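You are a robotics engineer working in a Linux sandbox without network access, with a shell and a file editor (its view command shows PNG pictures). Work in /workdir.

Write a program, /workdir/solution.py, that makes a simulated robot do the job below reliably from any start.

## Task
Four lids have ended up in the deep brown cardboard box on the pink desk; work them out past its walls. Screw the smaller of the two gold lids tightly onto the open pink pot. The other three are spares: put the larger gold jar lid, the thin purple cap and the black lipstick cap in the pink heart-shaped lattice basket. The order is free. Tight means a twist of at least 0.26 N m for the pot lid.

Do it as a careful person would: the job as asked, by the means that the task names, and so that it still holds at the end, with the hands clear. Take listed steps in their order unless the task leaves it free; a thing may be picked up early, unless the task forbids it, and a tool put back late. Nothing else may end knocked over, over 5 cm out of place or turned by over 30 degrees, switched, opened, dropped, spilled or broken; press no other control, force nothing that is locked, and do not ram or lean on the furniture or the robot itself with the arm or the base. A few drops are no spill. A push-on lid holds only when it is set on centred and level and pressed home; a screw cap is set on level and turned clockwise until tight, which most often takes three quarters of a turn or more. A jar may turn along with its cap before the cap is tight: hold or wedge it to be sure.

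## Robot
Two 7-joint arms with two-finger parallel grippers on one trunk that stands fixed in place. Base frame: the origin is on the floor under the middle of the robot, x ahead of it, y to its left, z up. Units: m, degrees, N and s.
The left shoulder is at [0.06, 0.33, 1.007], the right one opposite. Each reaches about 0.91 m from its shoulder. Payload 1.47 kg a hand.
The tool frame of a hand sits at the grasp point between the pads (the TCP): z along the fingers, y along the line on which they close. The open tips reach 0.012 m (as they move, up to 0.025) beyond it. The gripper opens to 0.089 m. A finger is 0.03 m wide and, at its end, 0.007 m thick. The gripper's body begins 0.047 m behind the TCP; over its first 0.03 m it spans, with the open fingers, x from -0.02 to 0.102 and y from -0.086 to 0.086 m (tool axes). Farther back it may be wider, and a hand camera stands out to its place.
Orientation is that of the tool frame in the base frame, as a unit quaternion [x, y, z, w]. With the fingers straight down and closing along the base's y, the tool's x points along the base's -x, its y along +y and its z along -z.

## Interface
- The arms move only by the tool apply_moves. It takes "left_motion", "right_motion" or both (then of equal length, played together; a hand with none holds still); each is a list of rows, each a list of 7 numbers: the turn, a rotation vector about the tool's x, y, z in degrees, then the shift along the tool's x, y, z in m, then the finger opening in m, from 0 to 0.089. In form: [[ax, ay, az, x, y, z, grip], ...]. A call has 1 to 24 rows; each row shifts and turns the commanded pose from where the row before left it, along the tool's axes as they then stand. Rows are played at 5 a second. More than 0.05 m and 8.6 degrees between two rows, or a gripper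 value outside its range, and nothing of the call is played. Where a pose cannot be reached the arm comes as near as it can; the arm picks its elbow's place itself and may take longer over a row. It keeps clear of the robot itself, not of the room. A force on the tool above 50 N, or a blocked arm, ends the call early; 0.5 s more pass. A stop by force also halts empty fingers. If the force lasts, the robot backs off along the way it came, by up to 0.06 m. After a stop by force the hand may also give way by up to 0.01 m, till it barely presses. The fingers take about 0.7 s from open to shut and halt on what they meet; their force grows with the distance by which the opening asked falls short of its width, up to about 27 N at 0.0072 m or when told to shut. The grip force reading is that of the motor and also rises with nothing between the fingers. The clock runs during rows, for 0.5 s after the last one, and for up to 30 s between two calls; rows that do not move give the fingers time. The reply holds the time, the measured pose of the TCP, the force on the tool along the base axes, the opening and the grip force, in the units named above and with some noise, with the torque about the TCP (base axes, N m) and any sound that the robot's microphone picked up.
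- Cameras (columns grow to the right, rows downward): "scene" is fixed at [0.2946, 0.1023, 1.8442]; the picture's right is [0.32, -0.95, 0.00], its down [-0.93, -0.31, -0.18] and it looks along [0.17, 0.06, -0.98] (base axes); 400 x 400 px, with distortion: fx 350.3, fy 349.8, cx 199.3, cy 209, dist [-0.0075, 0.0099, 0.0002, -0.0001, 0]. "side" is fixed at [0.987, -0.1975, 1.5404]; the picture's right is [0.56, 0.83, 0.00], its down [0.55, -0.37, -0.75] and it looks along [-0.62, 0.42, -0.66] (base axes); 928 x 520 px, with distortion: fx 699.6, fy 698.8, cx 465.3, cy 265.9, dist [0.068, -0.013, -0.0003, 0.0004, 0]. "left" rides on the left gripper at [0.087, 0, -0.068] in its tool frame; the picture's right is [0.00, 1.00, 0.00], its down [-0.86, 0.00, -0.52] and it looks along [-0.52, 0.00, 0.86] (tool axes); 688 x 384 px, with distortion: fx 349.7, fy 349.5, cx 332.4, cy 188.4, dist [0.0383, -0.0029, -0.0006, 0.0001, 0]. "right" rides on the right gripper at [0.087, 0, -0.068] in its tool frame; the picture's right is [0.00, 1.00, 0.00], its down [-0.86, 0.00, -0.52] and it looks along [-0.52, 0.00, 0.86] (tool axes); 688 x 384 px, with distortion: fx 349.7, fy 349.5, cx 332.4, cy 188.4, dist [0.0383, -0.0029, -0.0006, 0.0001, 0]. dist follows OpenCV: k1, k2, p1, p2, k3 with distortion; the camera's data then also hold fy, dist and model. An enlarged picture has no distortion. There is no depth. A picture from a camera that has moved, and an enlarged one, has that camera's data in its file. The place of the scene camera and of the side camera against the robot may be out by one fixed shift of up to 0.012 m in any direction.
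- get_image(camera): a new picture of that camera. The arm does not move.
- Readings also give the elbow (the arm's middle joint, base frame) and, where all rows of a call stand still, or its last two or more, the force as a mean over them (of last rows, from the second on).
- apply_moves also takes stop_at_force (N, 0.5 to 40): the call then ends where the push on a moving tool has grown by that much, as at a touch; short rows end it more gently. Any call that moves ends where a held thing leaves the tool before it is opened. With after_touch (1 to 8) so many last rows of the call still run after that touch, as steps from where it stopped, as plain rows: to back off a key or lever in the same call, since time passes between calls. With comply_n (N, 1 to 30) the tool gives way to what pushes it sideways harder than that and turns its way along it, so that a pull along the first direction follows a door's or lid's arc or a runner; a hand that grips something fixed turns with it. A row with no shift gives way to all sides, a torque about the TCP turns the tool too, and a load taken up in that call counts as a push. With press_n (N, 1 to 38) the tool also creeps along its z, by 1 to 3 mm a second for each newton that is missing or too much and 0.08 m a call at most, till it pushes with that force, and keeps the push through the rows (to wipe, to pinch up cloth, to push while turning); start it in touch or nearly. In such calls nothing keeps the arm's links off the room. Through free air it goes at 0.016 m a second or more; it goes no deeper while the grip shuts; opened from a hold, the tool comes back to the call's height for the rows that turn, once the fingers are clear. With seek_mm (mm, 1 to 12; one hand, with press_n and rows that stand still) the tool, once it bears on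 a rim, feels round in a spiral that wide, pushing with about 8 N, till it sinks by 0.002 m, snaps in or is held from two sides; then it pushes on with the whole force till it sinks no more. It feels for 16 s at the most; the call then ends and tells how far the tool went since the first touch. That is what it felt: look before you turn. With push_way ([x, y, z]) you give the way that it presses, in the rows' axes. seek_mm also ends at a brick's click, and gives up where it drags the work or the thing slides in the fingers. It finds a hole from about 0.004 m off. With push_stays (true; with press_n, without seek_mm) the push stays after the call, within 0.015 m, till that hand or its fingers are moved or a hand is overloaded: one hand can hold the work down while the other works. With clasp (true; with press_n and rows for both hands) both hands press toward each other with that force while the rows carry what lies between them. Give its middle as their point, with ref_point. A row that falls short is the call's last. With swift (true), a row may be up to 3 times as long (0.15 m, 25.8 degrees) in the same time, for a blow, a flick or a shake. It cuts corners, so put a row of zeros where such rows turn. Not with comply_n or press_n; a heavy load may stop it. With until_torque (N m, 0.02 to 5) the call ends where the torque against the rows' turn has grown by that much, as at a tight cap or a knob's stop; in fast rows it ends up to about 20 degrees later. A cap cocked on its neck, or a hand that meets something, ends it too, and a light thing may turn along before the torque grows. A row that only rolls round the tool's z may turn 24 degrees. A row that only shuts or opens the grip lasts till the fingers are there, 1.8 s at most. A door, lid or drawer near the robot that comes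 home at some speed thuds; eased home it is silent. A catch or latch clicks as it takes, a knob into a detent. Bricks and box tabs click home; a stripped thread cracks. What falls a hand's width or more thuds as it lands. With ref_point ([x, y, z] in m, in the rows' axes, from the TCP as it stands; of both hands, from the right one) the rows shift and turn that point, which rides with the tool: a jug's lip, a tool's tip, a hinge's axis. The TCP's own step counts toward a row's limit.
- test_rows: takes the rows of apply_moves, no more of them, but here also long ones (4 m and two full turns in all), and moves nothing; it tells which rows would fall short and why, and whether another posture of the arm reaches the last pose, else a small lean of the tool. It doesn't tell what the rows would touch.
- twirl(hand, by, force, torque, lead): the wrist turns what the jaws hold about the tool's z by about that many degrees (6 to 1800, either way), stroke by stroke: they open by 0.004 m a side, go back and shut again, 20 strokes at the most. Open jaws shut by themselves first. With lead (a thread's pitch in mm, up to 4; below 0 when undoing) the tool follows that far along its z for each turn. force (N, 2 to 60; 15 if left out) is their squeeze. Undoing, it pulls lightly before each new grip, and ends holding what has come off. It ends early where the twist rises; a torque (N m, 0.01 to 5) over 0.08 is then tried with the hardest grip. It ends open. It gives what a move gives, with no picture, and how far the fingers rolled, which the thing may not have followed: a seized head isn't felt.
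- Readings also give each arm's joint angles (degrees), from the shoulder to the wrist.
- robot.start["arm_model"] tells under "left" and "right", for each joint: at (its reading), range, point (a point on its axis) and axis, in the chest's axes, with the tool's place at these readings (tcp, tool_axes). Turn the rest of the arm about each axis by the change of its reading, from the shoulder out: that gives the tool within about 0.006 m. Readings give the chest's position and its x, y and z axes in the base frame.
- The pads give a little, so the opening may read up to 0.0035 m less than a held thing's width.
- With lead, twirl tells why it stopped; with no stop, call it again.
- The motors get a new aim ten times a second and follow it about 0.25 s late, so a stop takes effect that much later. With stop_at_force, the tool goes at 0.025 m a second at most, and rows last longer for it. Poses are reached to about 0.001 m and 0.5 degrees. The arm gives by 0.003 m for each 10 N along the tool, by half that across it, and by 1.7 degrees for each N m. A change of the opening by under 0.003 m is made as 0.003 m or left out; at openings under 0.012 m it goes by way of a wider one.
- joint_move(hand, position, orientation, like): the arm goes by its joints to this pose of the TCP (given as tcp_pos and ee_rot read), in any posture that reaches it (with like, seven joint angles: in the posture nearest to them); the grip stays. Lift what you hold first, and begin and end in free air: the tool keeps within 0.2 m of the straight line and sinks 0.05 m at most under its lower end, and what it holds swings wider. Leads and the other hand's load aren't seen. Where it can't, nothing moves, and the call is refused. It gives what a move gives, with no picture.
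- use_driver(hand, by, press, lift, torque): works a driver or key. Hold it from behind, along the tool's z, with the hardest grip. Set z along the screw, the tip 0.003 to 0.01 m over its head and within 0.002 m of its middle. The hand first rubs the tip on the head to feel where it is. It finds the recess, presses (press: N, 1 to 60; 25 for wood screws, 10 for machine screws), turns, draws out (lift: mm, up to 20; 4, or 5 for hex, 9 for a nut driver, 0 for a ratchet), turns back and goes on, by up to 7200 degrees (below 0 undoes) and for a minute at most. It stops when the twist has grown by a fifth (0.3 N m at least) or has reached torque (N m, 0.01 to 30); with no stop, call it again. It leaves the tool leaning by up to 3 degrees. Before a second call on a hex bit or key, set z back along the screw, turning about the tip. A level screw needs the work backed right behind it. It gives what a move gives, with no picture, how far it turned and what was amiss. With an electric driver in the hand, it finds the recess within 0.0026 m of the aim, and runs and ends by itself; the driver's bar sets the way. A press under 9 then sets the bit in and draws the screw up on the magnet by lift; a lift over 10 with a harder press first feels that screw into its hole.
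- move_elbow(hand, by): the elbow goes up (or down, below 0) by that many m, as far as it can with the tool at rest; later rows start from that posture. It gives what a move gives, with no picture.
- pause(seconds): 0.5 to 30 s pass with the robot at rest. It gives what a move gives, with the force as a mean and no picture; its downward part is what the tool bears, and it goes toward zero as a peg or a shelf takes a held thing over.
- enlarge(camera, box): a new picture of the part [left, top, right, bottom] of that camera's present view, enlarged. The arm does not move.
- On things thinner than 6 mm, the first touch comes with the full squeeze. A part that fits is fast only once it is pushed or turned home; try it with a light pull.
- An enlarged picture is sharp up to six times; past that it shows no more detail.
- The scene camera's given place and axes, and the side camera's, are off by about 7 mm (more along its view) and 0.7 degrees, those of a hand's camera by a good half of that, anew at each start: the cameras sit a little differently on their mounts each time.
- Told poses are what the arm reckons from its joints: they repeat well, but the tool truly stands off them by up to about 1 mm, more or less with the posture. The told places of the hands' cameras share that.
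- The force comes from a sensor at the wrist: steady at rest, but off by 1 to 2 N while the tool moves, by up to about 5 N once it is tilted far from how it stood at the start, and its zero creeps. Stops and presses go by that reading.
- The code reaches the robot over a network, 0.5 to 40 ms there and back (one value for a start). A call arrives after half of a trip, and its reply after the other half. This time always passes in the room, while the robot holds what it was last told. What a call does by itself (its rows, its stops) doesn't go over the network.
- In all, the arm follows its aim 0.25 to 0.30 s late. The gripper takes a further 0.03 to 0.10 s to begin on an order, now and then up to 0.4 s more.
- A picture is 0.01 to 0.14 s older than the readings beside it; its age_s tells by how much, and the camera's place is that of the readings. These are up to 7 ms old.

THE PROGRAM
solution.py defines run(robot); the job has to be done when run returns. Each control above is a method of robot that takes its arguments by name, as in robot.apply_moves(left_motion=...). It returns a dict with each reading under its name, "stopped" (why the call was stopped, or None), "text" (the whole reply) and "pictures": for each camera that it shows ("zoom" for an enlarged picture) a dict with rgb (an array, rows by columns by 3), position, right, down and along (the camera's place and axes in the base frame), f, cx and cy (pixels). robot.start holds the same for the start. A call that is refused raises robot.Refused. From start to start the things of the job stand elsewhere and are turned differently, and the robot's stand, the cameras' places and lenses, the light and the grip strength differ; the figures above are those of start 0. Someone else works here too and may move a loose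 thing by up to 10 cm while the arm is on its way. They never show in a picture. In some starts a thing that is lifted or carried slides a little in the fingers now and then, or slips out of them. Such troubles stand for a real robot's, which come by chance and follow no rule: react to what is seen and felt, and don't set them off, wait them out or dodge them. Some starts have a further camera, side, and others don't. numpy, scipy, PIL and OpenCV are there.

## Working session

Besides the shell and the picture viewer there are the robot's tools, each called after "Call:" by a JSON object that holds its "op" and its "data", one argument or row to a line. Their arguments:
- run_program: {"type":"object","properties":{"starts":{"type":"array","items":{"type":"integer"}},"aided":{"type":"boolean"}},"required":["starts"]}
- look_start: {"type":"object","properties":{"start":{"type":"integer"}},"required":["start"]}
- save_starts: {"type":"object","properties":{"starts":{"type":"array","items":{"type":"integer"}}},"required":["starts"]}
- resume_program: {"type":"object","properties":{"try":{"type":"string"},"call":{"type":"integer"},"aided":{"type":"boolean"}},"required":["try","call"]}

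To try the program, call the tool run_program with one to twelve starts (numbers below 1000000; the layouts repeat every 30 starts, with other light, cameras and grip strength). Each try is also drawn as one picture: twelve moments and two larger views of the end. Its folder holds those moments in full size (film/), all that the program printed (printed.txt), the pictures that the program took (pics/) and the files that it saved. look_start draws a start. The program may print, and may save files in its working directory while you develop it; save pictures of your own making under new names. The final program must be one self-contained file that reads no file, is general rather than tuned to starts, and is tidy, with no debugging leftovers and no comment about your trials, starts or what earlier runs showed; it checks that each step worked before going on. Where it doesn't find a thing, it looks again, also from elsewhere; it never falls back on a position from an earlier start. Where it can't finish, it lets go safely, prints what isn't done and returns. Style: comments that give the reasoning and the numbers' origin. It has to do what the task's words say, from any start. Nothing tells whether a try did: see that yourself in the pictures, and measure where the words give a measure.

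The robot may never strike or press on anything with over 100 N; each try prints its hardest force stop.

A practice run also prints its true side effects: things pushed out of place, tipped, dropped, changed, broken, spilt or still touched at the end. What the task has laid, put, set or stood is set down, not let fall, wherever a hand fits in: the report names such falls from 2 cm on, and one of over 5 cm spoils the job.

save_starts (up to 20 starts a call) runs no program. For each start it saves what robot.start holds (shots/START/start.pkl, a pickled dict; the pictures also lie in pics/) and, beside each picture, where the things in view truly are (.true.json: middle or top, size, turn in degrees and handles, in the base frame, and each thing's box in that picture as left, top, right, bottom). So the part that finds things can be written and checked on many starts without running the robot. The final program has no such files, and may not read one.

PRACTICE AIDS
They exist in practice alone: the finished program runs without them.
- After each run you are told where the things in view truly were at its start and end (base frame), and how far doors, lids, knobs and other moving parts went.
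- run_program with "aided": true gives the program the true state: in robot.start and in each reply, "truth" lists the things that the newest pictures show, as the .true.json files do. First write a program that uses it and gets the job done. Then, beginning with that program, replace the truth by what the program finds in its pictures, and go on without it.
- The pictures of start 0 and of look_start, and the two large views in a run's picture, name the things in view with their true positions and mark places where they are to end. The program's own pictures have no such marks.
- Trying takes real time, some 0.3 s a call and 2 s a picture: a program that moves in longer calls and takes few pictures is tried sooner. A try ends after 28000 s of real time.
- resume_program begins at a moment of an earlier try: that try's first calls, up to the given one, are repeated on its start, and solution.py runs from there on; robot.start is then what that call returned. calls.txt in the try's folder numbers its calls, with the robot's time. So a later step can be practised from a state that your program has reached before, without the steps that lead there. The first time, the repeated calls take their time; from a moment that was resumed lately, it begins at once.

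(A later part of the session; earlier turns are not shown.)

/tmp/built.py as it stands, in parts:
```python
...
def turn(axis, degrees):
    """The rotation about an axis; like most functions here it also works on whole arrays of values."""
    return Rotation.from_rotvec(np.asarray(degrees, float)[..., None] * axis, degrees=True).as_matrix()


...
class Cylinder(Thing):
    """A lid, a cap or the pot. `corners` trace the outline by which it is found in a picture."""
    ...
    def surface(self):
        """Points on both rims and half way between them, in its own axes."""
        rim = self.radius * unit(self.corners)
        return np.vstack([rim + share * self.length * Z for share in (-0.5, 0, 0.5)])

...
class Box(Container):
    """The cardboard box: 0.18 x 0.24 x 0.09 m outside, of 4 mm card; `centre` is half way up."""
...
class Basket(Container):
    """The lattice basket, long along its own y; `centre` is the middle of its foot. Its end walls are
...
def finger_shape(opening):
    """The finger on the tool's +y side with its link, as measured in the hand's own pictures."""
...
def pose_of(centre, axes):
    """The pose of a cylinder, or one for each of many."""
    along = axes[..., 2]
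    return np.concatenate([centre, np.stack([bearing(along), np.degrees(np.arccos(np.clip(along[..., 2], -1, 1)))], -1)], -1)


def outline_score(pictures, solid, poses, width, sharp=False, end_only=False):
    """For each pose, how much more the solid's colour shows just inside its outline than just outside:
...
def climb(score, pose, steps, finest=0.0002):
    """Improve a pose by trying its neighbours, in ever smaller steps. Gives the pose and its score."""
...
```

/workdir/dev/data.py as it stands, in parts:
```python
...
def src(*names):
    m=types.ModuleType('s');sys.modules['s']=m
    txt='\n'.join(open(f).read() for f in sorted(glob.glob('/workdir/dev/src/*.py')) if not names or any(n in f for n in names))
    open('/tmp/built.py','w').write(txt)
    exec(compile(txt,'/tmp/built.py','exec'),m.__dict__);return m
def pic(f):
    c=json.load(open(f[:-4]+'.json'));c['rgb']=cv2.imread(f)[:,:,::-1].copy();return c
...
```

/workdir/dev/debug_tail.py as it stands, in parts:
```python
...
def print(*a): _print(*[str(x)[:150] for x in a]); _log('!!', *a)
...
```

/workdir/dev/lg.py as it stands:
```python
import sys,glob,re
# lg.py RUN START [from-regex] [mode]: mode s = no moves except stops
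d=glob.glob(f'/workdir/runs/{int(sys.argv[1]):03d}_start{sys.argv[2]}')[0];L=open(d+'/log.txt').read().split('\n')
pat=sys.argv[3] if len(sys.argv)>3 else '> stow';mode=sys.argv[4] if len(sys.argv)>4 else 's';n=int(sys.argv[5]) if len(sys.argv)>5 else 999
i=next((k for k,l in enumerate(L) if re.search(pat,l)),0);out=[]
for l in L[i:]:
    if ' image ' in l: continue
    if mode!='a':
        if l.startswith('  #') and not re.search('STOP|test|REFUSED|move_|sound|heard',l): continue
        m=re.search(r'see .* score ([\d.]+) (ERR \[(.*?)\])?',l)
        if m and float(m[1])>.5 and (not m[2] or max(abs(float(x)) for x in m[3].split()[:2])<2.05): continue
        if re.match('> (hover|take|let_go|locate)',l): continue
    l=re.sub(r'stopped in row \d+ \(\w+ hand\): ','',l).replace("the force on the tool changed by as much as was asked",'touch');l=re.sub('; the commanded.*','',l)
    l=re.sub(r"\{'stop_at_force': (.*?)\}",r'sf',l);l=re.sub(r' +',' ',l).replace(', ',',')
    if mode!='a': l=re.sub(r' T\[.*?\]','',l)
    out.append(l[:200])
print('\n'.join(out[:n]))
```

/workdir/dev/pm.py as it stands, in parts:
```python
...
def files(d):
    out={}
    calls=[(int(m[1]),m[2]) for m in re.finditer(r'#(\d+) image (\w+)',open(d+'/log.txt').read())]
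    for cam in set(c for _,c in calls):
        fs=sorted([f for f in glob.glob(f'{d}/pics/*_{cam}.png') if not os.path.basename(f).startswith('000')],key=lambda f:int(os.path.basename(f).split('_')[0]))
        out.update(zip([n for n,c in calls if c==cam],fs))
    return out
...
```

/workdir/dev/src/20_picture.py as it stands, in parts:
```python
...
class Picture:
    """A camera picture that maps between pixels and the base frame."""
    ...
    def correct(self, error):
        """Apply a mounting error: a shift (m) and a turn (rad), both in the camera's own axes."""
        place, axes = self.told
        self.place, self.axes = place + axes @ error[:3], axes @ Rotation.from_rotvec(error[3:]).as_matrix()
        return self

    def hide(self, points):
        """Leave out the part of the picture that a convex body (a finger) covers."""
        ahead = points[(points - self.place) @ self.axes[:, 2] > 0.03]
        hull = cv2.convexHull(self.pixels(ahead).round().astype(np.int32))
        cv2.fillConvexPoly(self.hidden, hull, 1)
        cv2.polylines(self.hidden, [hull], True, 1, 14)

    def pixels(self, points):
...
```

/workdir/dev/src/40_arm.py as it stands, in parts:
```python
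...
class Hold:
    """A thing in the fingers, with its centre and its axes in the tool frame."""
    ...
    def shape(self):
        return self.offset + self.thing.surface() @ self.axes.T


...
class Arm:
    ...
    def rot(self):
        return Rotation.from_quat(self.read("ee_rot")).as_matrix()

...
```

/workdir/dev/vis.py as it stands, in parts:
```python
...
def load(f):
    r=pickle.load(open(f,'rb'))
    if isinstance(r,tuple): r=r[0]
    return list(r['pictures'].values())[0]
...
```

Call:
{"op": "run_program", "data": {
  "starts": [1,3,9,5,22,14],
  "aided": true
}}

```text
start 1: the program ran to its end; ended at 176 s after 200 calls; force stops 0; side effects: red lipstick/cap is still touched; picture: runs/018_start1/film.png
truly, at the start (base frame, m): rose balm pot middle [0.441, -0.032, 0.797], turned 54.0 degrees; jar lid middle [0.645, 0.02, 0.786], turned -90.0 degrees; lattice basket top [0.713, 0.337, 0.779], turned -90.0 degrees; lipstick cap middle [0.585, -0.03, 0.8], turned -90.0 degrees; marker cap middle [0.575, 0.03, 0.808], turned -90.0 degrees; gold hair clip middle [0.445, 0.182, 0.78], turned -2.0 degrees; open mailing box middle [0.62, -0.03, 0.82], turned -90.0 degrees; finger ring middle [0.529, 0.201, 0.798], turned -79.0 degrees; finger ring middle [0.527, 0.232, 0.798], turned -84.0 degrees; finger ring middle [0.527, 0.263, 0.798], turned -93.0 degrees; finger ring middle [0.527, 0.294, 0.798], turned -94.0 degrees; finger ring middle [0.525, 0.321, 0.798], turned -78.0 degrees; pot lid middle [0.65, -0.09, 0.786], turned -90.0 degrees
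truly, at the end (base frame, m): rose balm pot middle [0.441, -0.032, 0.797], turned 54.0 degrees; jar lid middle [0.658, 0.004, 0.786], turned -90.0 degrees; lattice basket top [0.713, 0.337, 0.779], turned -90.0 degrees; lipstick cap middle [0.585, -0.031, 0.884], turned -90.0 degrees; marker cap middle [0.575, 0.03, 0.808], turned -90.0 degrees; open mailing box middle [0.62, -0.03, 0.82], turned -90.0 degrees; pot lid middle [0.65, -0.09, 0.786], turned -90.0 degrees; finger ring middle [0.572, 0.207, 0.798], turned -82.0 degrees; finger ring middle [0.529, 0.201, 0.798], turned -79.0 degrees; flower brooch middle [0.692, 0.195, 0.78], turned -90.0 degrees; gold hair clip middle [0.445, 0.182, 0.78], turned -2.0 degrees; finger ring middle [0.568, 0.234, 0.798], turned -81.0 degrees; finger ring middle [0.527, 0.232, 0.798], turned -84.0 degrees; finger ring middle [0.569, 0.264, 0.798], turned -80.0 degrees; finger ring middle [0.527, 0.263, 0.798], turned -93.0 degrees; ring tray middle [0.546, 0.279, 0.791], turned -87.0 degrees
truly, parts that move: card terminal ok key slides from 0 (shut) to 3 (open) mm: -0 at the start, -0 to -0 on the way, -0 at the end; calculator seven key slides from 0 (shut) to 3 (open) mm: -0 at the start, -0 to -0 on the way, -0 at the end; calculator clear key slides from 0 (shut) to 3 (open) mm: -0 at the start, -0 to -0 on the way, -0 at the end; calculator one key slides from 0 (shut) to 3 (open) mm: -0 at the start, -0 to -0 on the way, -0 at the end; calculator four key slides from 0 (shut) to 3 (open) mm: -0 at the start, -0 to -0 on the way, -0 at the end; calculator zero key slides from 0 (shut) to 3 (open) mm: -0 at the start, -0 to -0 on the way, -0 at the end; calculator two key slides from 0 (shut) to 3 (open) mm: -0 at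 the start, -0 to -0 on the way, -0 at the end; calculator five key slides from 0 (shut) to 3 (open) mm: -0 at the start, -0 to -0 on the way, -0 at the end
put the jar lid in the basket: the left arm cannot take up the planned pose
put the jar lid in the basket: the left arm cannot take up the planned pose
put the jar lid in the basket: the left arm cannot take up the planned pose
NOT DONE: put the jar lid in the basket
est_choice(merit, (-0.03, 0.03), (-0.06, 0.06), (-0.03, 0.04), (-15, 15), (-20, 15), (-12, 12)))
                     ~~~~~~~~~~~^^^^^^^^^^^^^^^^^^^^^^^^^^^^^^^^^^^^^^^^^^^^^^^^^^^^^^^^^^^^^^^^^^^^^^^^^^^^^^^^^^^^^
  File "solution.py", line 569, in best_choice
    best = choices[np.argsort(-merit(*choices.T))[:20]]
                               ~~~~~^^^^^^^^^^^^
  File "solution.py", line 682, in merit
    fault = 0.0 if hold.thing.lying else 0.0001 * np.degrees(np.arccos(np.minimum(upright, 1)))
                   ^^^^^^^^^^^^^^^^
  File "solution.py", line 109, in lying
    return abs(self.axes[2, 2]) < 0.5
               ~~~~~~~~~^^^^^^
TypeError: 'NoneType' object is not subscriptable

start 3: the program ran to its end; ended at 225 s after 143 calls; force stops 0; side effects: red lipstick/cap is still touched; picture: runs/018_start3/film.png
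truly, at the start (base frame, m): rose balm pot middle [0.367, 0.03, 0.797], turned -108.0 degrees; jar lid middle [0.545, 0.07, 0.786], turned -90.0 degrees; lattice basket top [0.613, 0.387, 0.779], turned -90.0 degrees; lipstick cap middle [0.485, 0.02, 0.8], turned -90.0 degrees; marker cap middle [0.475, 0.08, 0.808], turned -90.0 degrees; finger ring middle [0.429, 0.251, 0.798], turned -79.0 degrees; finger ring middle [0.427, 0.282, 0.798], turned -84.0 degrees; finger ring middle [0.427, 0.313, 0.798], turned -93.0 degrees; finger ring middle [0.468, 0.284, 0.798], turned -81.0 degrees; finger ring middle [0.472, 0.257, 0.798], turned -82.0 degrees; finger ring middle [0.427, 0.344, 0.798], turned -94.0 degrees; finger ring middle [0.469, 0.314, 0.798], turned -80.0 degrees; finger ring middle [0.425, 0.371, 0.798], turned -78.0 degrees; finger ring middle [0.464, 0.347, 0.798], turned -79.0 degrees; gold hair clip middle [0.345, 0.232, 0.78], turned -2.0 degrees; ring tray middle [0.446, 0.329, 0.791], turned -87.0 degrees
truly, at the end (base frame, m): rose balm pot middle [0.367, 0.03, 0.797], turned -108.0 degrees; jar lid middle [0.61, 0.4, 0.786], turned 66.0 degrees; lattice basket top [0.612, 0.387, 0.779], turned -90.0 degrees; lipstick cap middle [0.485, 0.02, 0.885], turned -90.0 degrees; marker cap middle [0.475, 0.08, 0.808], turned -90.0 degrees; open mailing box middle [0.52, 0.02, 0.82], turned -90.0 degrees; pot lid middle [0.55, -0.04, 0.786], turned -90.0 degrees; pink desk upper left drawer middle [0.481, -0.049, 0.671], slid to 0.0 (shut 0.0, open 0.22); finger ring middle [0.472, 0.257, 0.798], turned -82.0 degrees; finger ring middle [0.429, 0.251, 0.798], turned -79.0 degrees; flower brooch middle [0.592, 0.245, 0.78], turned -90.0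 degrees; gold hair clip middle [0.345, 0.232, 0.78], turned -2.0 degrees; finger ring middle [0.468, 0.284, 0.798], turned -81.0 degrees; finger ring middle [0.427, 0.282, 0.798], turned -84.0 degrees; finger ring middle [0.469, 0.314, 0.798], turned -80.0 degrees; finger ring middle [0.427, 0.313, 0.798], turned -93.0 degrees
truly, parts that move: card terminal ok key slides from 0 (shut) to 3 (open) mm: -0 at the start, -0 to -0 on the way, -0 at the end; calculator seven key slides from 0 (shut) to 3 (open) mm: -0 at the start, -0 to -0 on the way, -0 at the end; calculator four key slides from 0 (shut) to 3 (open) mm: -0 at the start, -0 to -0 on the way, -0 at the end; calculator clear key slides from 0 (shut) to 3 (open) mm: -0 at the start, -0 to -0 on the way, -0 at the end; calculator one key slides from 0 (shut) to 3 (open) mm: -0 at the start, -0 to -0 on the way, -0 at the end; calculator zero key slides from 0 (shut) to 3 (open) mm: -0 at the start, -0 to -0 on the way, -0 at the end; calculator two key slides from 0 (shut) to 3 (open) mm: -0 at the start, -0 to -0 on the way, -0 at the end; calculator five key slides from 0 (shut) to 3 (open) mm: -0 at the start, -0 to -0 on the way, -0 at the end
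put the jar lid in the basket: the jar lid is not where it was seen
put the jar lid in the basket: the jar lid is not where it was seen
est_choice(merit, (-0.03, 0.03), (-0.06, 0.06), (-0.03, 0.04), (-15, 15), (-20, 15), (-12, 12)))
                     ~~~~~~~~~~~^^^^^^^^^^^^^^^^^^^^^^^^^^^^^^^^^^^^^^^^^^^^^^^^^^^^^^^^^^^^^^^^^^^^^^^^^^^^^^^^^^^^^
  File "solution.py", line 569, in best_choice
    best = choices[np.argsort(-merit(*choices.T))[:20]]
                               ~~~~~^^^^^^^^^^^^
  File "solution.py", line 682, in merit
    fault = 0.0 if hold.thing.lying else 0.0001 * np.degrees(np.arccos(np.minimum(upright, 1)))
                   ^^^^^^^^^^^^^^^^
  File "solution.py", line 109, in lying
    return abs(self.axes[2, 2]) < 0.5
               ~~~~~~~~~^^^^^^
TypeError: 'NoneType' object is not subscriptable

start 9: the program ran to its end; ended at 250 s after 173 calls; force stops 0; side effects: none; picture: runs/018_start9/film.png
truly, at the start (base frame, m): rose balm pot middle [0.376, -0.036, 0.797], turned 148.0 degrees; jar lid middle [0.545, 0.07, 0.786], turned -90.0 degrees; lattice basket top [0.613, 0.387, 0.779], turned -90.0 degrees; lipstick cap middle [0.485, 0.02, 0.8], turned -90.0 degrees; marker cap middle [0.475, 0.08, 0.808], turned -90.0 degrees; finger ring middle [0.429, 0.251, 0.798], turned -79.0 degrees; gold hair clip middle [0.345, 0.232, 0.78], turned -2.0 degrees; finger ring middle [0.427, 0.282, 0.798], turned -84.0 degrees; finger ring middle [0.472, 0.257, 0.798], turned -82.0 degrees; finger ring middle [0.427, 0.313, 0.798], turned -93.0 degrees; finger ring middle [0.468, 0.284, 0.798], turned -81.0 degrees; finger ring middle [0.469, 0.314, 0.798], turned -80.0 degrees; finger ring middle [0.427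, 0.344, 0.798], turned -94.0 degrees; ring tray middle [0.446, 0.329, 0.791], turned -87.0 degrees; finger ring middle [0.464, 0.347, 0.798], turned -79.0 degrees; finger ring middle [0.425, 0.371, 0.798], turned -78.0 degrees
truly, at the end (base frame, m): rose balm pot middle [0.37, -0.034, 0.797], turned 148.0 degrees; jar lid middle [0.545, 0.07, 0.786], turned -90.0 degrees; lattice basket top [0.613, 0.387, 0.779], turned -90.0 degrees; lipstick cap middle [0.485, 0.02, 0.8], turned -90.0 degrees; marker cap middle [0.475, 0.08, 0.808], turned -90.0 degrees; pot lid middle [0.422, -0.022, 0.805], turned 89.0 degrees; open mailing box middle [0.52, 0.02, 0.82], turned -90.0 degrees; finger ring middle [0.427, 0.313, 0.798], turned -93.0 degrees; finger ring middle [0.427, 0.344, 0.798], turned -94.0 degrees; finger ring middle [0.425, 0.371, 0.798], turned -78.0 degrees; finger ring middle [0.427, 0.282, 0.798], turned -84.0 degrees; finger ring middle [0.421, 0.402, 0.798], turned -88.0 degrees; finger ring middle [0.429, 0.251, 0.798], turned -79.0 degrees; finger ring middle [0.464, 0.347, 0.798], turned -79.0 degrees; finger ring middle [0.462, 0.372, 0.798], turned -92.0 degrees; finger ring middle [0.469, 0.314, 0.798], turned -80.0 degrees
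truly, parts that move: calculator seven key slides from 0 (shut) to 3 (open) mm: -0 at the start, -0 to -0 on the way, -0 at the end; calculator clear key slides from 0 (shut) to 3 (open) mm: -0 at the start, -0 to -0 on the way, -0 at the end; calculator one key slides from 0 (shut) to 3 (open) mm: -0 at the start, -0 to -0 on the way, -0 at the end; calculator four key slides from 0 (shut) to 3 (open) mm: -0 at the start, -0 to -0 on the way, -0 at the end; calculator zero key slides from 0 (shut) to 3 (open) mm: -0 at the start, -0 to -0 on the way, -0 at the end; calculator two key slides from 0 (shut) to 3 (open) mm: -0 at the start, -0 to -0 on the way, -0 at the end; calculator five key slides from 0 (shut) to 3 (open) mm: -0 at the start, -0 to -0 on the way, -0 at the end; calculator eight key slides from 0 (shut) to 3 (open) mm: -0 at the start, -0 to -0 on the way, -0 at the end
pot: the lid did not drop over the neck
pot: the fingers missed the lid on the pot
pot: the pot lid is not to be seen on the desk
NOT DONE: pot

start 5: the program ran to its end; ended at 317 s after 249 calls; force stops 0; side effects: rose balm was pushed out of place; picture: runs/018_start5/film.png
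truly, at the start (base frame, m): rose balm pot middle [0.466, 0.038, 0.797], turned -59.0 degrees; jar lid middle [0.645, -0.03, 0.786], turned -90.0 degrees; lattice basket top [0.713, 0.287, 0.779], turned -90.0 degrees; lipstick cap middle [0.585, -0.08, 0.8], turned -90.0 degrees; marker cap middle [0.575, -0.02, 0.808], turned -90.0 degrees; gold hair clip middle [0.445, 0.132, 0.78], turned -2.0 degrees; finger ring middle [0.527, 0.182, 0.798], turned -84.0 degrees; finger ring middle [0.527, 0.213, 0.798], turned -93.0 degrees; open mailing box middle [0.62, -0.08, 0.82], turned -90.0 degrees; finger ring middle [0.529, 0.151, 0.798], turned -79.0 degrees; finger ring middle [0.527, 0.244, 0.798], turned -94.0 degrees; finger ring middle [0.525, 0.271, 0.798], turned -78.0 degrees
truly, at the end (base frame, m): rose balm pot middle [0.622, -0.13, 0.801], turned 8.0 degrees; jar lid middle [0.645, -0.03, 0.786], turned -90.0 degrees; lattice basket top [0.713, 0.287, 0.779], turned -90.0 degrees; lipstick cap middle [0.585, -0.08, 0.8], turned -90.0 degrees; marker cap middle [0.575, -0.02, 0.808], turned -90.0 degrees; pot lid middle [0.622, -0.13, 0.823], turned -88.0 degrees; open mailing box middle [0.62, -0.08, 0.82], turned -90.0 degrees; finger ring middle [0.572, 0.157, 0.798], turned -82.0 degrees; flower brooch middle [0.692, 0.145, 0.78], turned -90.0 degrees; calculator seven key middle [0.908, -0.086, 0.79], slid to -0.0 (shut 0.0, open 0.003); calculator four key middle [0.911, -0.11, 0.789], slid to -0.0 (shut 0.0, open 0.003); finger ring middle [0.529, 0.151, 0.798], turned -79.0 degrees; calculator one key middle [0.914, -0.134, 0.788], slid to -0.0 (shut 0.0, open 0.003); calculator clear key middle [0.917, -0.158, 0.788], slid to -0.0 (shut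 0.0, open 0.003); finger ring middle [0.568, 0.184, 0.798], turned -81.0 degrees; calculator eight key middle [0.933, -0.083, 0.79], slid to -0.0 (shut 0.0, open 0.003)
truly, parts that move: calculator seven key slides from 0 (shut) to 3 (open) mm: -0 at the start, -0 to -0 on the way, -0 at the end; calculator clear key slides from 0 (shut) to 3 (open) mm: -0 at the start, -0 to -0 on the way, -0 at the end; calculator one key slides from 0 (shut) to 3 (open) mm: -0 at the start, -0 to -0 on the way, -0 at the end; calculator four key slides from 0 (shut) to 3 (open) mm: -0 at the start, -0 to -0 on the way, -0 at the end; calculator zero key slides from 0 (shut) to 3 (open) mm: -0 at the start, -0 to -0 on the way, -0 at the end; calculator two key slides from 0 (shut) to 3 (open) mm: -0 at the start, -0 to -0 on the way, -0 at the end; calculator five key slides from 0 (shut) to 3 (open) mm: -0 at the start, -0 to -0 on the way, -0 at the end; calculator eight key slides from 0 (shut) to 3 (open) mm: -0 at the start, -0 to -0 on the way, -0 at the end
pot: the lid did not drop over the neck
pot: the pot is not to be seen on the desk
NOT DONE: pot

start 22: the program ran to its end; ended at 293 s after 182 calls; force stops 0; side effects: none; picture: runs/018_start22/film.png
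truly, at the start (base frame, m): rose balm pot middle [0.407, -0.239, 0.797], turned 55.0 degrees; jar lid middle [0.595, -0.03, 0.786], turned -90.0 degrees; lattice basket top [0.663, 0.287, 0.779], turned -90.0 degrees; lipstick cap middle [0.535, -0.08, 0.8], turned -90.0 degrees; marker cap middle [0.525, -0.02, 0.808], turned -90.0 degrees; finger ring middle [0.479, 0.152, 0.798], turned -79.0 degrees; gold hair clip middle [0.395, 0.132, 0.78], turned -2.0 degrees; finger ring middle [0.477, 0.182, 0.798], turned -84.0 degrees; finger ring middle [0.522, 0.157, 0.798], turned -82.0 degrees; finger ring middle [0.477, 0.213, 0.798], turned -93.0 degrees; finger ring middle [0.518, 0.184, 0.798], turned -81.0 degrees; finger ring middle [0.477, 0.244, 0.798], turned -94.0 degrees; finger ring middle [0.519, 0.214, 0.798], turned -80.0 degrees; ring tray middle [0.496, 0.229, 0.791], turned -87.0 degrees; finger ring middle [0.513, 0.247, 0.798], turned -79.0 degrees; finger ring middle [0.475, 0.271, 0.798], turned -78.0 degrees
truly, at the end (base frame, m): rose balm pot middle [0.407, -0.239, 0.797], turned 55.0 degrees; jar lid middle [0.595, -0.03, 0.786], turned -90.0 degrees; lattice basket top [0.663, 0.287, 0.779], turned -90.0 degrees; lipstick cap middle [0.535, -0.08, 0.8], turned -90.0 degrees; marker cap middle [0.525, -0.02, 0.808], turned -90.0 degrees; open mailing box middle [0.57, -0.08, 0.82], turned -90.0 degrees; pot lid middle [0.571, -0.128, 0.786], turned -90.0 degrees; pink desk upper left drawer middle [0.531, -0.149, 0.671], slid to 0.0 (shut 0.0, open 0.22); finger ring middle [0.522, 0.157, 0.798], turned -82.0 degrees; flower brooch middle [0.642, 0.145, 0.78], turned -90.0 degrees; finger ring middle [0.479, 0.152, 0.798], turned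 -79.0 degrees; calculator seven key middle [0.858, -0.086, 0.79], slid to -0.0 (shut 0.0, open 0.003); calculator four key middle [0.861, -0.11, 0.789], slid to -0.0 (shut 0.0, open 0.003); calculator one key middle [0.864, -0.134, 0.788], slid to -0.0 (shut 0.0, open 0.003); calculator clear key middle [0.867, -0.158, 0.788], slid to -0.0 (shut 0.0, open 0.003); finger ring middle [0.518, 0.184, 0.798], turned -81.0 degrees
truly, parts that move: pink desk upper left drawer slides from 0 (shut) to 220 (open) mm: 0 at the start, 0 to 0 on the way, 0 at the end; calculator seven key slides from 0 (shut) to 3 (open) mm: -0 at the start, -0 to -0 on the way, -0 at the end; calculator clear key slides from 0 (shut) to 3 (open) mm: -0 at the start, -0 to -0 on the way, -0 at the end; calculator one key slides from 0 (shut) to 3 (open) mm: -0 at the start, -0 to -0 on the way, -0 at the end; calculator four key slides from 0 (shut) to 3 (open) mm: -0 at the start, -0 to -0 on the way, -0 at the end; calculator zero key slides from 0 (shut) to 3 (open) mm: -0 at the start, -0 to -0 on the way, -0 at the end; calculator two key slides from 0 (shut) to 3 (open) mm: -0 at the start, -0 to -0 on the way, -0 at the end; calculator five key slides from 0 (shut) to 3 (open) mm: -0 at the start, -0 to -0 on the way, -0 at the end
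pot: the lid did not drop over the neck
pot: the lid did not drop over the neck
pot: the lid did not drop over the neck
NOT DONE: pot

start 14: the program ran to its end; ended at 296 s after 183 calls; force stops 0; side effects: none; picture: runs/018_start14/film.png
truly, at the start (base frame, m): rose balm pot middle [0.473, 0.029, 0.797], turned 26.0 degrees; jar lid middle [0.645, 0.07, 0.786], turned -90.0 degrees; lattice basket top [0.713, 0.387, 0.779], turned -90.0 degrees; lipstick cap middle [0.585, 0.02, 0.8], turned -90.0 degrees; marker cap middle [0.575, 0.08, 0.808], turned -90.0 degrees; gold hair clip middle [0.445, 0.232, 0.78], turned -2.0 degrees; finger ring middle [0.529, 0.251, 0.798], turned -79.0 degrees; finger ring middle [0.527, 0.282, 0.798], turned -84.0 degrees; finger ring middle [0.527, 0.313, 0.798], turned -93.0 degrees; finger ring middle [0.527, 0.344, 0.798], turned -94.0 degrees; finger ring middle [0.572, 0.257, 0.798], turned -82.0 degrees; finger ring middle [0.568, 0.284, 0.798], turned -81.0 degrees; finger ring middle [0.525, 0.371, 0.798], turned -78.0 degrees; open mailing box middle [0.62, 0.02, 0.82], turned -90.0 degrees; finger ring middle [0.569, 0.314, 0.798], turned -80.0 degrees; ring tray middle [0.546, 0.329, 0.791], turned -87.0 degrees
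truly, at the end (base frame, m): rose balm pot middle [0.473, 0.029, 0.797], turned 26.0 degrees; jar lid middle [0.645, 0.07, 0.786], turned -90.0 degrees; lattice basket top [0.713, 0.387, 0.779], turned -90.0 degrees; lipstick cap middle [0.585, 0.02, 0.8], turned -90.0 degrees; marker cap middle [0.575, 0.08, 0.808], turned -90.0 degrees; open mailing box middle [0.62, 0.02, 0.82], turned -90.0 degrees; pot lid middle [0.622, -0.028, 0.786], turned -80.0 degrees; finger ring middle [0.572, 0.257, 0.798], turned -82.0 degrees; flower brooch middle [0.692, 0.245, 0.78], turned -90.0 degrees; finger ring middle [0.529, 0.251, 0.798], turned -79.0 degrees; calculator seven key middle [0.908, 0.014, 0.79], slid to -0.0 (shut 0.0, open 0.003); calculator four key middle [0.911, -0.01, 0.789], slid to -0.0 (shut 0.0, open 0.003); calculator one key middle [0.914, -0.034, 0.788], slid to -0.0 (shut 0.0, open 0.003); calculator clear key middle [0.917, -0.058, 0.788], slid to -0.0 (shut 0.0, open 0.003); finger ring middle [0.568, 0.284, 0.798], turned -81.0 degrees; calculator eight key middle [0.933, 0.017, 0.79], slid to -0.0 (shut 0.0, open 0.003)
truly, parts that move: calculator seven key slides from 0 (shut) to 3 (open) mm: -0 at the start, -0 to -0 on the way, -0 at the end; calculator clear key slides from 0 (shut) to 3 (open) mm: -0 at the start, -0 to -0 on the way, -0 at the end; calculator one key slides from 0 (shut) to 3 (open) mm: -0 at the start, -0 to -0 on the way, -0 at the end; calculator four key slides from 0 (shut) to 3 (open) mm: -0 at the start, -0 to -0 on the way, -0 at the end; calculator zero key slides from 0 (shut) to 3 (open) mm: -0 at the start, -0 to -0 on the way, -0 at the end; calculator two key slides from 0 (shut) to 3 (open) mm: -0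 at the start, -0 to -0 on the way, -0 at the end; calculator five key slides from 0 (shut) to 3 (open) mm: -0 at the start, -0 to -0 on the way, -0 at the end; calculator eight key slides from 0 (shut) to 3 (open) mm: -0 at the start, -0 to -0 on the way, -0 at the end
pot: the lid did not drop over the neck
pot: the lid did not drop over the neck
pot: the lid did not drop over the neck
NOT DONE: pot
```

```bash
cd /workdir; python3 dev/lg.py 18 22 '> seat_lid' s 22; echo; python3 dev/lg.py 18 14 '> seat_lid' s 12; echo;  grep -h "CAPTURE\|  hold" runs/018_start5/log.txt runs/018_start9/log.txt | cut -c1-220
```

```text
> seat_lid right
 plan_stroke [ 0.4059 -0.2418 0.8339] [339. 0. 0.] room 0.0120 290
 hold pot lid [0.0003 0. 0.0163] -> [-0.0073 0. 0.0258] pivot 21.4 tilt 21.0 TRUE [0.0002 0.0002 0.0164] tilt 0 
 #60 t108.1 apply r n12 sf p[0.4089,-0.2398,0.852] a[340. 22. -0.] F[-0.3,0.6,0.7] w0.0608 g27.7 J7 -155.9 e[ 0.13 -0.33 1.3 ] H[ 7.5 0.6 -8.6]/22/0 STOP touch
 plan_stroke [ 0.4064 -0.2387 0.8339] [340. 0. 0.] room 0.0120 290
 hold pot lid [-0.0073 0. 0.0258] -> [-0.006 0. 0.0256] pivot 2.2 tilt 24.0 TRUE [0.0005 0.0006 0.0169] tilt 0 
 #67 t115.9 apply r n12 sf p[0.4111,-0.2402,0.8519] a[340. 24. -0.] F[-0.2,0.8,-0.2] w0.0608 g27.9 J7 -155.9 e[ 0.14 -0.33 1.29] H[ 5.9 -0. -9.3]/22/0 STOP touch
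 plan_stroke [ 0.4066 -0.2387 0.8339] [340. 0. 0.] room 0.0120 290
 hold pot lid [-0.006 0. 0.0256] -> [-0.0073 0. 0.0258] pivot 0.6 tilt 24.0 TRUE [0.0005 0.0003 0.0166] tilt 1 
 #74 t123.7 apply r n11 sf p[0.4105,-0.2405,0.8516] a[340. 24. 0.] F[-0.1,1.0,0.2] w0.0608 g28.0 J7 -156.3 e[ 0.14 -0.34 1.29] H[ 7.8 0.1 -9.7]/22/0 STOP touch
 plan_stroke [ 0.4062 -0.2389 0.8339] [340. 0. 0.] room 0.0120 290
 hold pot lid [-0.0073 0. 0.0258] -> [-0.0067 0. 0.025 ] pivot 1.9 tilt 22.0 TRUE [0.0004 0.001 0.016 ] tilt 2 
 #81 t131.6 apply r n12 sf p[0.41,-0.2403,0.8513] a[340. 22. 0.] F[-0.1,0.8,0.3] w0.0608 g27.4 J7 -156.2 e[ 0.14 -0.33 1.3 ] H[ 6.8 0.1 -8.4]/21/0 STOP touch
!! pot: the lid did not drop over the neck
> make_safe 
> put_back right
 #85 t142.4 apply r n14 sf p[0.5733,-0.1274,0.8032] a[308. 0. -0.] F[-0.3,0.5,0.3] w0.0608 g28.3 J7 -92.0 e[ 0.25 -0.32 1.23] H[ 7.2 0.1 -8.8]/2/22 STOP touch
> close_pot 
 see lipstick cap [ 0.5348 -0.0806 0.8004 0. 0. ] score 0.45 ERR [-0.2 -0.6 0.4] tilt 0 yaw -90.0
> pick right pot lid 
 plan_grasp [ 0.5725 -0.1275 0.803 ] [308. 0. 0.] room 0.0120 None
 plan_grasp [ 0.5725 -0.1275 0.803 ] [308. 0. 0.] room 0.0120 None

> seat_lid right
 plan_stroke [0.4727 0.0278 0.833 ] [216. 0. 0.] room 0.0076 70
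 see box None score 0.00 
 see jar lid [ 0.5614 -0.0012 0.7855 0. 0. ] score 0.22 ERR [-83.6 -71.2 -0.5] tilt 0 yaw -90.0
 see lipstick cap [ 0.5737 0.0109 0.7895 177.375 90. ] score 0.34 ERR [-11.3 -9.1 -10.5] tilt 0 yaw -90.0
 see purple cap None score 0.00 
 hold pot lid [0.0004 0. 0.0167] -> [-0.0055 0. 0.0246] pivot 23.6 tilt 23.0 TRUE [-0.0003 0.0006 0.0164] tilt 1 
 #60 t105.3 apply r n12 sf p[0.4686,0.0274,0.852] a[216. 23. 0.] F[-0.4,0.2,0.2] w0.0608 g27.6 J7 24.1 e[ 0.16 -0.27 1.28] H[ 6. -0.6 -8. ]/23/0 STOP touch
 plan_stroke [0.4722 0.0297 0.833 ] [216. 0. 0.] room 0.0078 70
 see box None score 0.00 
 see jar lid [0.5603 0.0329 0.7855 0. 0. ] score 0.22 ERR [-84.7 -37.1 -0.5] tilt 0 yaw -90.0
 see lipstick cap [ 0.5737 0.0101 0.7895 178.125 90. ] score 0.36 ERR [-11.3 -9.9 -10.5] tilt 0 yaw -90.0

   hold pot lid [-0.0004  0.      0.0169] -> [-0.0079  0.      0.0262] pivot 23.4 tilt 23.0 TRUE [-0.0019  0.0003  0.0164] tilt 1 
   CAPTURE [0.002, 0, 0] 0.008939201514178374 [0.0008 0.0004 0.0087] pot [0. 0. 0.] 0 lid [0.003 0.001 0.029] 0
   CAPTURE [0, -0.003, 0] 0.008839201514178385 [-0.0002 -0.      0.0057] pot [-0.001 -0.001  0.   ] 0 lid [ 0.001 -0.002  0.026] 1
   CAPTURE [0, 0.004, 0] 0.008839201514178385 [0.0007 0.0009 0.0085] pot [0. 0. 0.] 0 lid [0.001 0.005 0.029] 1
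   CAPTURE [-0.005, 0, 0] 0.008939201514178374 [ 0.0005 -0.0001  0.0087] pot [0. 0. 0.] 0 lid [-0.005  0.     0.029] 0
   hold pot lid [-0.0079  0.      0.0262] -> [-0.0075  0.      0.0256] pivot 2.4 tilt 21.0 TRUE [-0.0016 -0.0005  0.0164] tilt 1 
   hold pot lid [-0.0075  0.      0.0256] -> [-0.0068  0.      0.0256] pivot 1.9 tilt 23.0 TRUE [-0.0016 -0.0007  0.017 ] tilt 1 
   hold pot lid [-0.0068  0.      0.0256] -> [-0.0071  0.      0.0259] pivot 0.6 tilt 23.0 TRUE [-0.0008 -0.0005  0.0166] tilt 1 
   hold pot lid [-0.0071  0.      0.0259] -> [-0.007   0.      0.0258] pivot 0.6 tilt 24.0 TRUE [-0.0017 -0.0004  0.0166] tilt 2 
   hold pot lid [-0.0007 -0.      0.0167] -> [-0.0082  0.      0.026 ] pivot 22.5 tilt 22.0 TRUE [-0.0015 -0.0004  0.0169] tilt 1 
   CAPTURE [0.002, 0, 0] 0.002639201514178402 [0.0002 0.     0.0025] pot [0.002 0.    0.   ] 0 lid [0.    0.    0.023] 0
   CAPTURE [0, -0.003, 0] 0.002239201514178446 [0.0003 0.0007 0.0022] pot [ 0.    -0.002 -0.042] 0 lid [0.    0.    0.022] 0
   CAPTURE [0, 0.004, 0] 0.002639201514178402 [0.0006 0.0003 0.0025] pot [ 0.     0.004 -0.042] 0 lid [0.    0.    0.023] 0
   CAPTURE [-0.005, 0, 0] 0.002439201514178424 [0.0007 0.0003 0.0023] pot [-0.005  0.    -0.042] 0 lid [0.    0.    0.023] 0
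   hold pot lid [-0.0001  0.      0.0168] -> [-0.0069  0.      0.0262] pivot 22.3 tilt 22.0 TRUE [0.0006 0.0001 0.0155] tilt 1 
   hold pot lid [-0.0069  0.      0.0262] -> [-0.0071  0.      0.0263] pivot 1.9 tilt 24.0 TRUE [0.0011 0.0002 0.016 ] tilt 2 
   hold pot lid [-0.0071  0.      0.0263] -> [-0.0073  0.      0.0261] pivot 3.2 tilt 27.0 TRUE [0.001  0.0008 0.0153] tilt 3 
   hold pot lid [-0.0073  0.      0.0261] -> [-0.0083  0.      0.0268] pivot 0.7 tilt 27.0 TRUE [ 0.001  -0.0001  0.016 ] tilt 4 
   hold pot lid [-0.0003  0.      0.0162] -> [-0.0056  0.      0.0247] pivot 16.5 tilt 17.0 TRUE [0.0005 0.0005 0.0162] tilt 0 
   hold pot lid [-0.0056  0.      0.0247] -> [-0.0112  0.      0.0305] pivot 7.3 tilt 24.0 TRUE [0.0008 0.0004 0.0162] tilt 0 
```

```bash
cd /workdir && cat >> dev/data.py <<'E'
def looks(S,d):
    """(meta, Picture) for each look of a run folder"""
    from pm import files
    F=files(d);out=[]
    with open(d+'/looks.pkl','rb') as f:
        while True:
            try: m=pickle.load(f)
            except EOFError: break
            out.append(m);m['file']=F.get(m['n']);m['dir']=d
    return out
def picture(S,m,hide_held=None):
    p=S.Picture(pic(m['file']),m['cast']).correct(m['mount']);f=S.finger_shape(round(m['width'],3))
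    for sh in(f,f*[1,-1,1]): p.hide(m['pos']+sh@m['rot'].T)
    if m['hold'] and (not m['at_held'] if hide_held is None else hide_held):
        p.hide(m['pos']+S.Hold(things(S)[m['hold'][0]],*m['hold'][1:]).shape()@m['rot'].T)
    return p
def things(S):
    return {t.name:t for t in [S.Cylinder("pot","white",.06,.044,.047),S.Cylinder("pot lid","gold",.061,.014),S.Cylinder("jar lid","gold",.082,.014),S.Cylinder("lipstick cap","black",.022,.042),S.Cylinder("purple cap","purple",.016,.059),S.Box(),S.Basket()]}
NAMES={'pot':'rose balm pot','purple cap':'marker cap','basket':'lattice basket','box':'open mailing box'}
def true(m,name):
    t=m['truth'].get(NAMES.get(name,name));return None if t is None else np.array(t.get('centre',t.get('top')))
E
cat > /tmp/v.py <<'E'
import sys;sys.path.insert(0,'/workdir/dev')
from data import *
S=src();ims=[]
for s in(22,14,9,5):
    m=[m for m in looks(S,f'/workdir/runs/018_start{s}') if m['at_held']][0];p=picture(S,m);t=things(S)['pot lid']
    im=cv2.resize(p.rgb[:,:,::-1],None,fx=2,fy=2,interpolation=cv2.INTER_CUBIC)
    for u in p.pixels(true(m,'pot lid')+t.surface()[np.r_[0:24,48:72]]): cv2.circle(im,tuple((u*2+.5).round().astype(int)),2,(255,0,0),-1)
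    ims.append(im[300:768,330:1030])
cv2.imwrite('/workdir/dev/m.png',np.vstack([np.hstack(ims[:2]),np.hstack(ims[2:])]))
E
python3 /tmp/v.py; grep -B3 "CAPTURE" runs/018_start5/log.txt | grep press_n | cut -c1-150
```

```text
  #67 t112.2 apply r n2 {'press_n': 4} p[0.4704, 0.0394, 0.8428] a[227.  -0.  -0.] F[-0.1, -0.6, 3.8] T[-0.01, 0.13, 0.02] w0.0607 g27.6 J7 21.9 e[ 0.
  #74 t118.2 apply r n2 {'press_n': 4} p[0.4669, 0.0363, 0.8398] a[228.  -0.  -0.] F[-0.3, 0.2, 0.3] T[0.02, -0.02, 0.0] w0.0607 g27.7 J7 22.1 e[ 0.28
  #81 t124.2 apply r n2 {'press_n': 4} p[0.4673, 0.0427, 0.8426] a[227.  -0.  -0.] F[-0.5, -1.1, 5.3] T[-0.11, 0.04, 0.01] w0.0607 g27.8 J7 23.4 e[ 0.
  #88 t130.1 apply r n2 {'press_n': 4} p[0.4614, 0.0375, 0.8428] a[228.   0.  -0.] F[0.1, 0.1, 3.1] T[0.07, -0.07, 0.0] w0.0607 g27.3 J7 23.6 e[ 0.28 
  #157 t224.6 apply r n2 {'press_n': 4} p[0.4679, 0.0384, 0.8368] a[238.  -0.  -0.] F[-0.6, -1.8, 4.3] T[0.04, 0.1, 0.03] w0.0607 g27.9 J7 12.0 e[ 0.2
  #164 t231.3 apply r n2 {'press_n': 4} p[0.4675, 0.0365, 0.8365] a[237.  -0.  -0.] F[-0.5, -1.1, 2.8] T[0.04, 0.04, 0.01] w0.0607 g28.1 J7 12.2 e[ 0.
  #171 t237.9 apply r n2 {'press_n': 4} p[0.4675, 0.0407, 0.8368] a[237.   0.   0.] F[0.2, -0.6, 2.7] T[0.01, 0.12, 0.02] w0.0607 g28.4 J7 13.4 e[ 0.2
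  #178 t244.4 apply r n2 {'press_n': 4} p[0.4624, 0.0405, 0.8366] a[237.   0.   0.] F[0.4, -0.4, 2.6] T[0.0, 0.14, 0.02] w0.0607 g28.0 J7 14.3 e[ 0.28
```

View /workdir/dev/m.png

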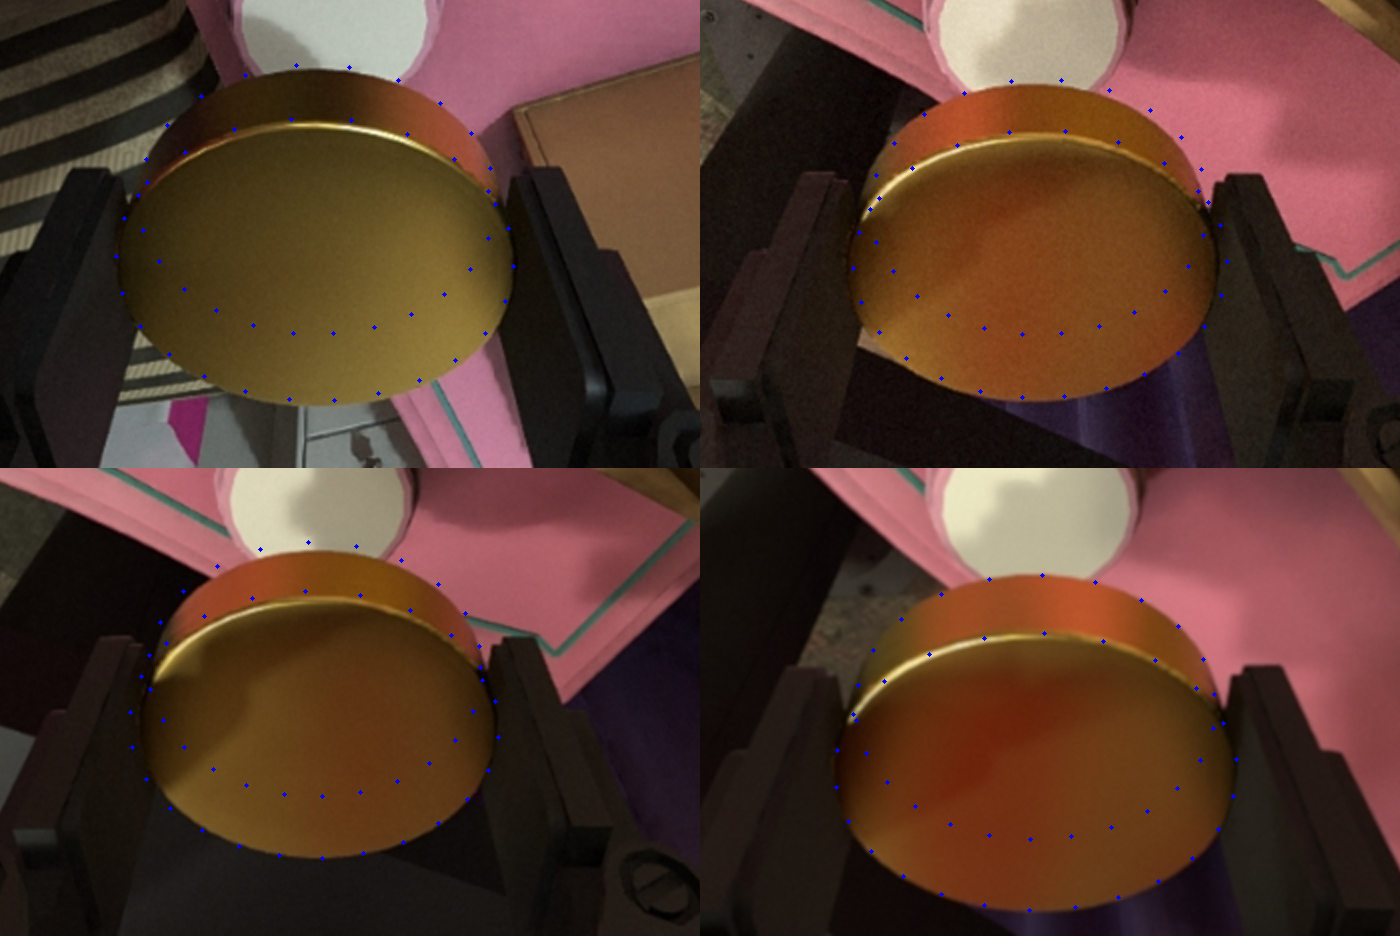

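```bash
cd /workdir && cat > /tmp/v.py <<'E'
import sys;sys.path.insert(0,'/workdir/dev')
from data import *
np.set_printoptions(suppress=True,precision=1,linewidth=200)
S=src();Y=S.Y
for s in(22,14,9,5):
  for m in [m for m in looks(S,f'/workdir/runs/018_start{s}') if m['at_held']][:9:3]:
    p=picture(S,m);t=S.Cylinder('l','gold',.0605,.0135);pos,rot=m['pos'],m['rot']
    tr=(true(m,'pot lid')-pos)@rot;out=[]
    for sharp,steps,start in((0,[.002,0,.002,3],0),(1,[.002,0,.002,3],0),(1,[.002,0,0,0],0),(1,[.004,0,.004,6],[.006,0,.005,8])):
        def score(sl,w):
            return S.outline_score([p],t,S.pose_of(pos+(np.array([0,0,.0165])+sl[:,:3])@rot.T,rot@S.turn(Y,sl[:,3])@S.FINGERS_DOWN),w*.3,sharp)
        sl,sc=S.climb(score,np.zeros(4)+start,steps,.0001);out.append(f'{np.r_[((sl[:3]+[0,0,.0165]-tr)*1000)[::2],sl[3]]} {sc:.2f}')
    print(s,tr*1000,m['truth']['pot lid']['tilt'],*out,sep=' | ')
E
python3 /tmp/v.py
```

```text
22 | [ 0.2  0.2 16.4] | 0 | [-4.   1.9 -2.6] 0.88 | [-0.9  0.5 -4.1] 1.52 | [-0.1  0.1  0. ] 1.41 | [ 1.1 -2.2 -0.5] 1.49
22 | [ 0.4  1.  16. ] | 2 | [-3.6  1.3 -2.5] 0.89 | [ -3.3   3.9 -11. ] 1.51 | [-0.1  0.5  0. ] 1.38 | [ 1.5 -2.4 -1.8] 1.57
22 | [-0.   0.3 16.8] | 1 | [-5.3  3.  -3. ] 0.91 | [ 3.6 -6.1  2.5] 1.48 | [-0.3 -0.3  0. ] 1.41 | [ 0.7 -2.6 -1.5] 1.57
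14 | [-0.3  0.6 16.4] | 1 | [-1.1  1.8 -4.9] 0.92 | [ 3.  -4.5  2.5] 1.64 | [-0.4  0.1  0. ] 1.49 | [-1.4  1.  -3.8] 1.68
14 | [-0.2  0.2 15.9] | 2 | [-3.7  4.2 -8.5] 0.91 | [-1.5  2.5 -8.4] 1.66 | [0.5 0.6 0. ] 1.31 | [ -3.3   5.1 -12.3] 1.60
14 | [ 0.8  0.3 16. ] | 4 | [ -3.8   3.4 -13.3] 0.88 | [-0.9  0.1 -6.7] 1.62 | [-0.4  0.5  0. ] 1.25 | [-0.8 -0.  -6.6] 1.62
9 | [ 0.6  0.1 15.5] | 1 | [-8.4  6.7 -3. ] 0.92 | [-4.3  4.2 -4.9] 1.67 | [-1.6  1.   0. ] 1.65 | [-2.1  1.5 -1.8] 1.69
9 | [ 1.  -0.1 16. ] | 4 | [-5.   2.6 -1.3] 0.89 | [-2.7  2.1 -6.8] 1.65 | [-1.   0.5  0. ] 1.39 | [-2.7  2.  -6.6] 1.65
5 | [-1.9  0.3 16.4] | 1 | [-2.   1.2  0.2] 0.92 | [ 1.9 -1.9 -0.8] 1.64 | [-1.7  0.1  0. ] 1.37 | [-0.1  0.5 -3.8] 1.58
5 | [-0.8 -0.5 16.6] | 1 | [-4.2  3.3 -3.6] 0.93 | [ 1.4 -2.2 -1.2] 1.59 | [ 0.3 -0.1  0. ] 1.39 | [ 1.5 -2.3 -1.2] 1.59
```

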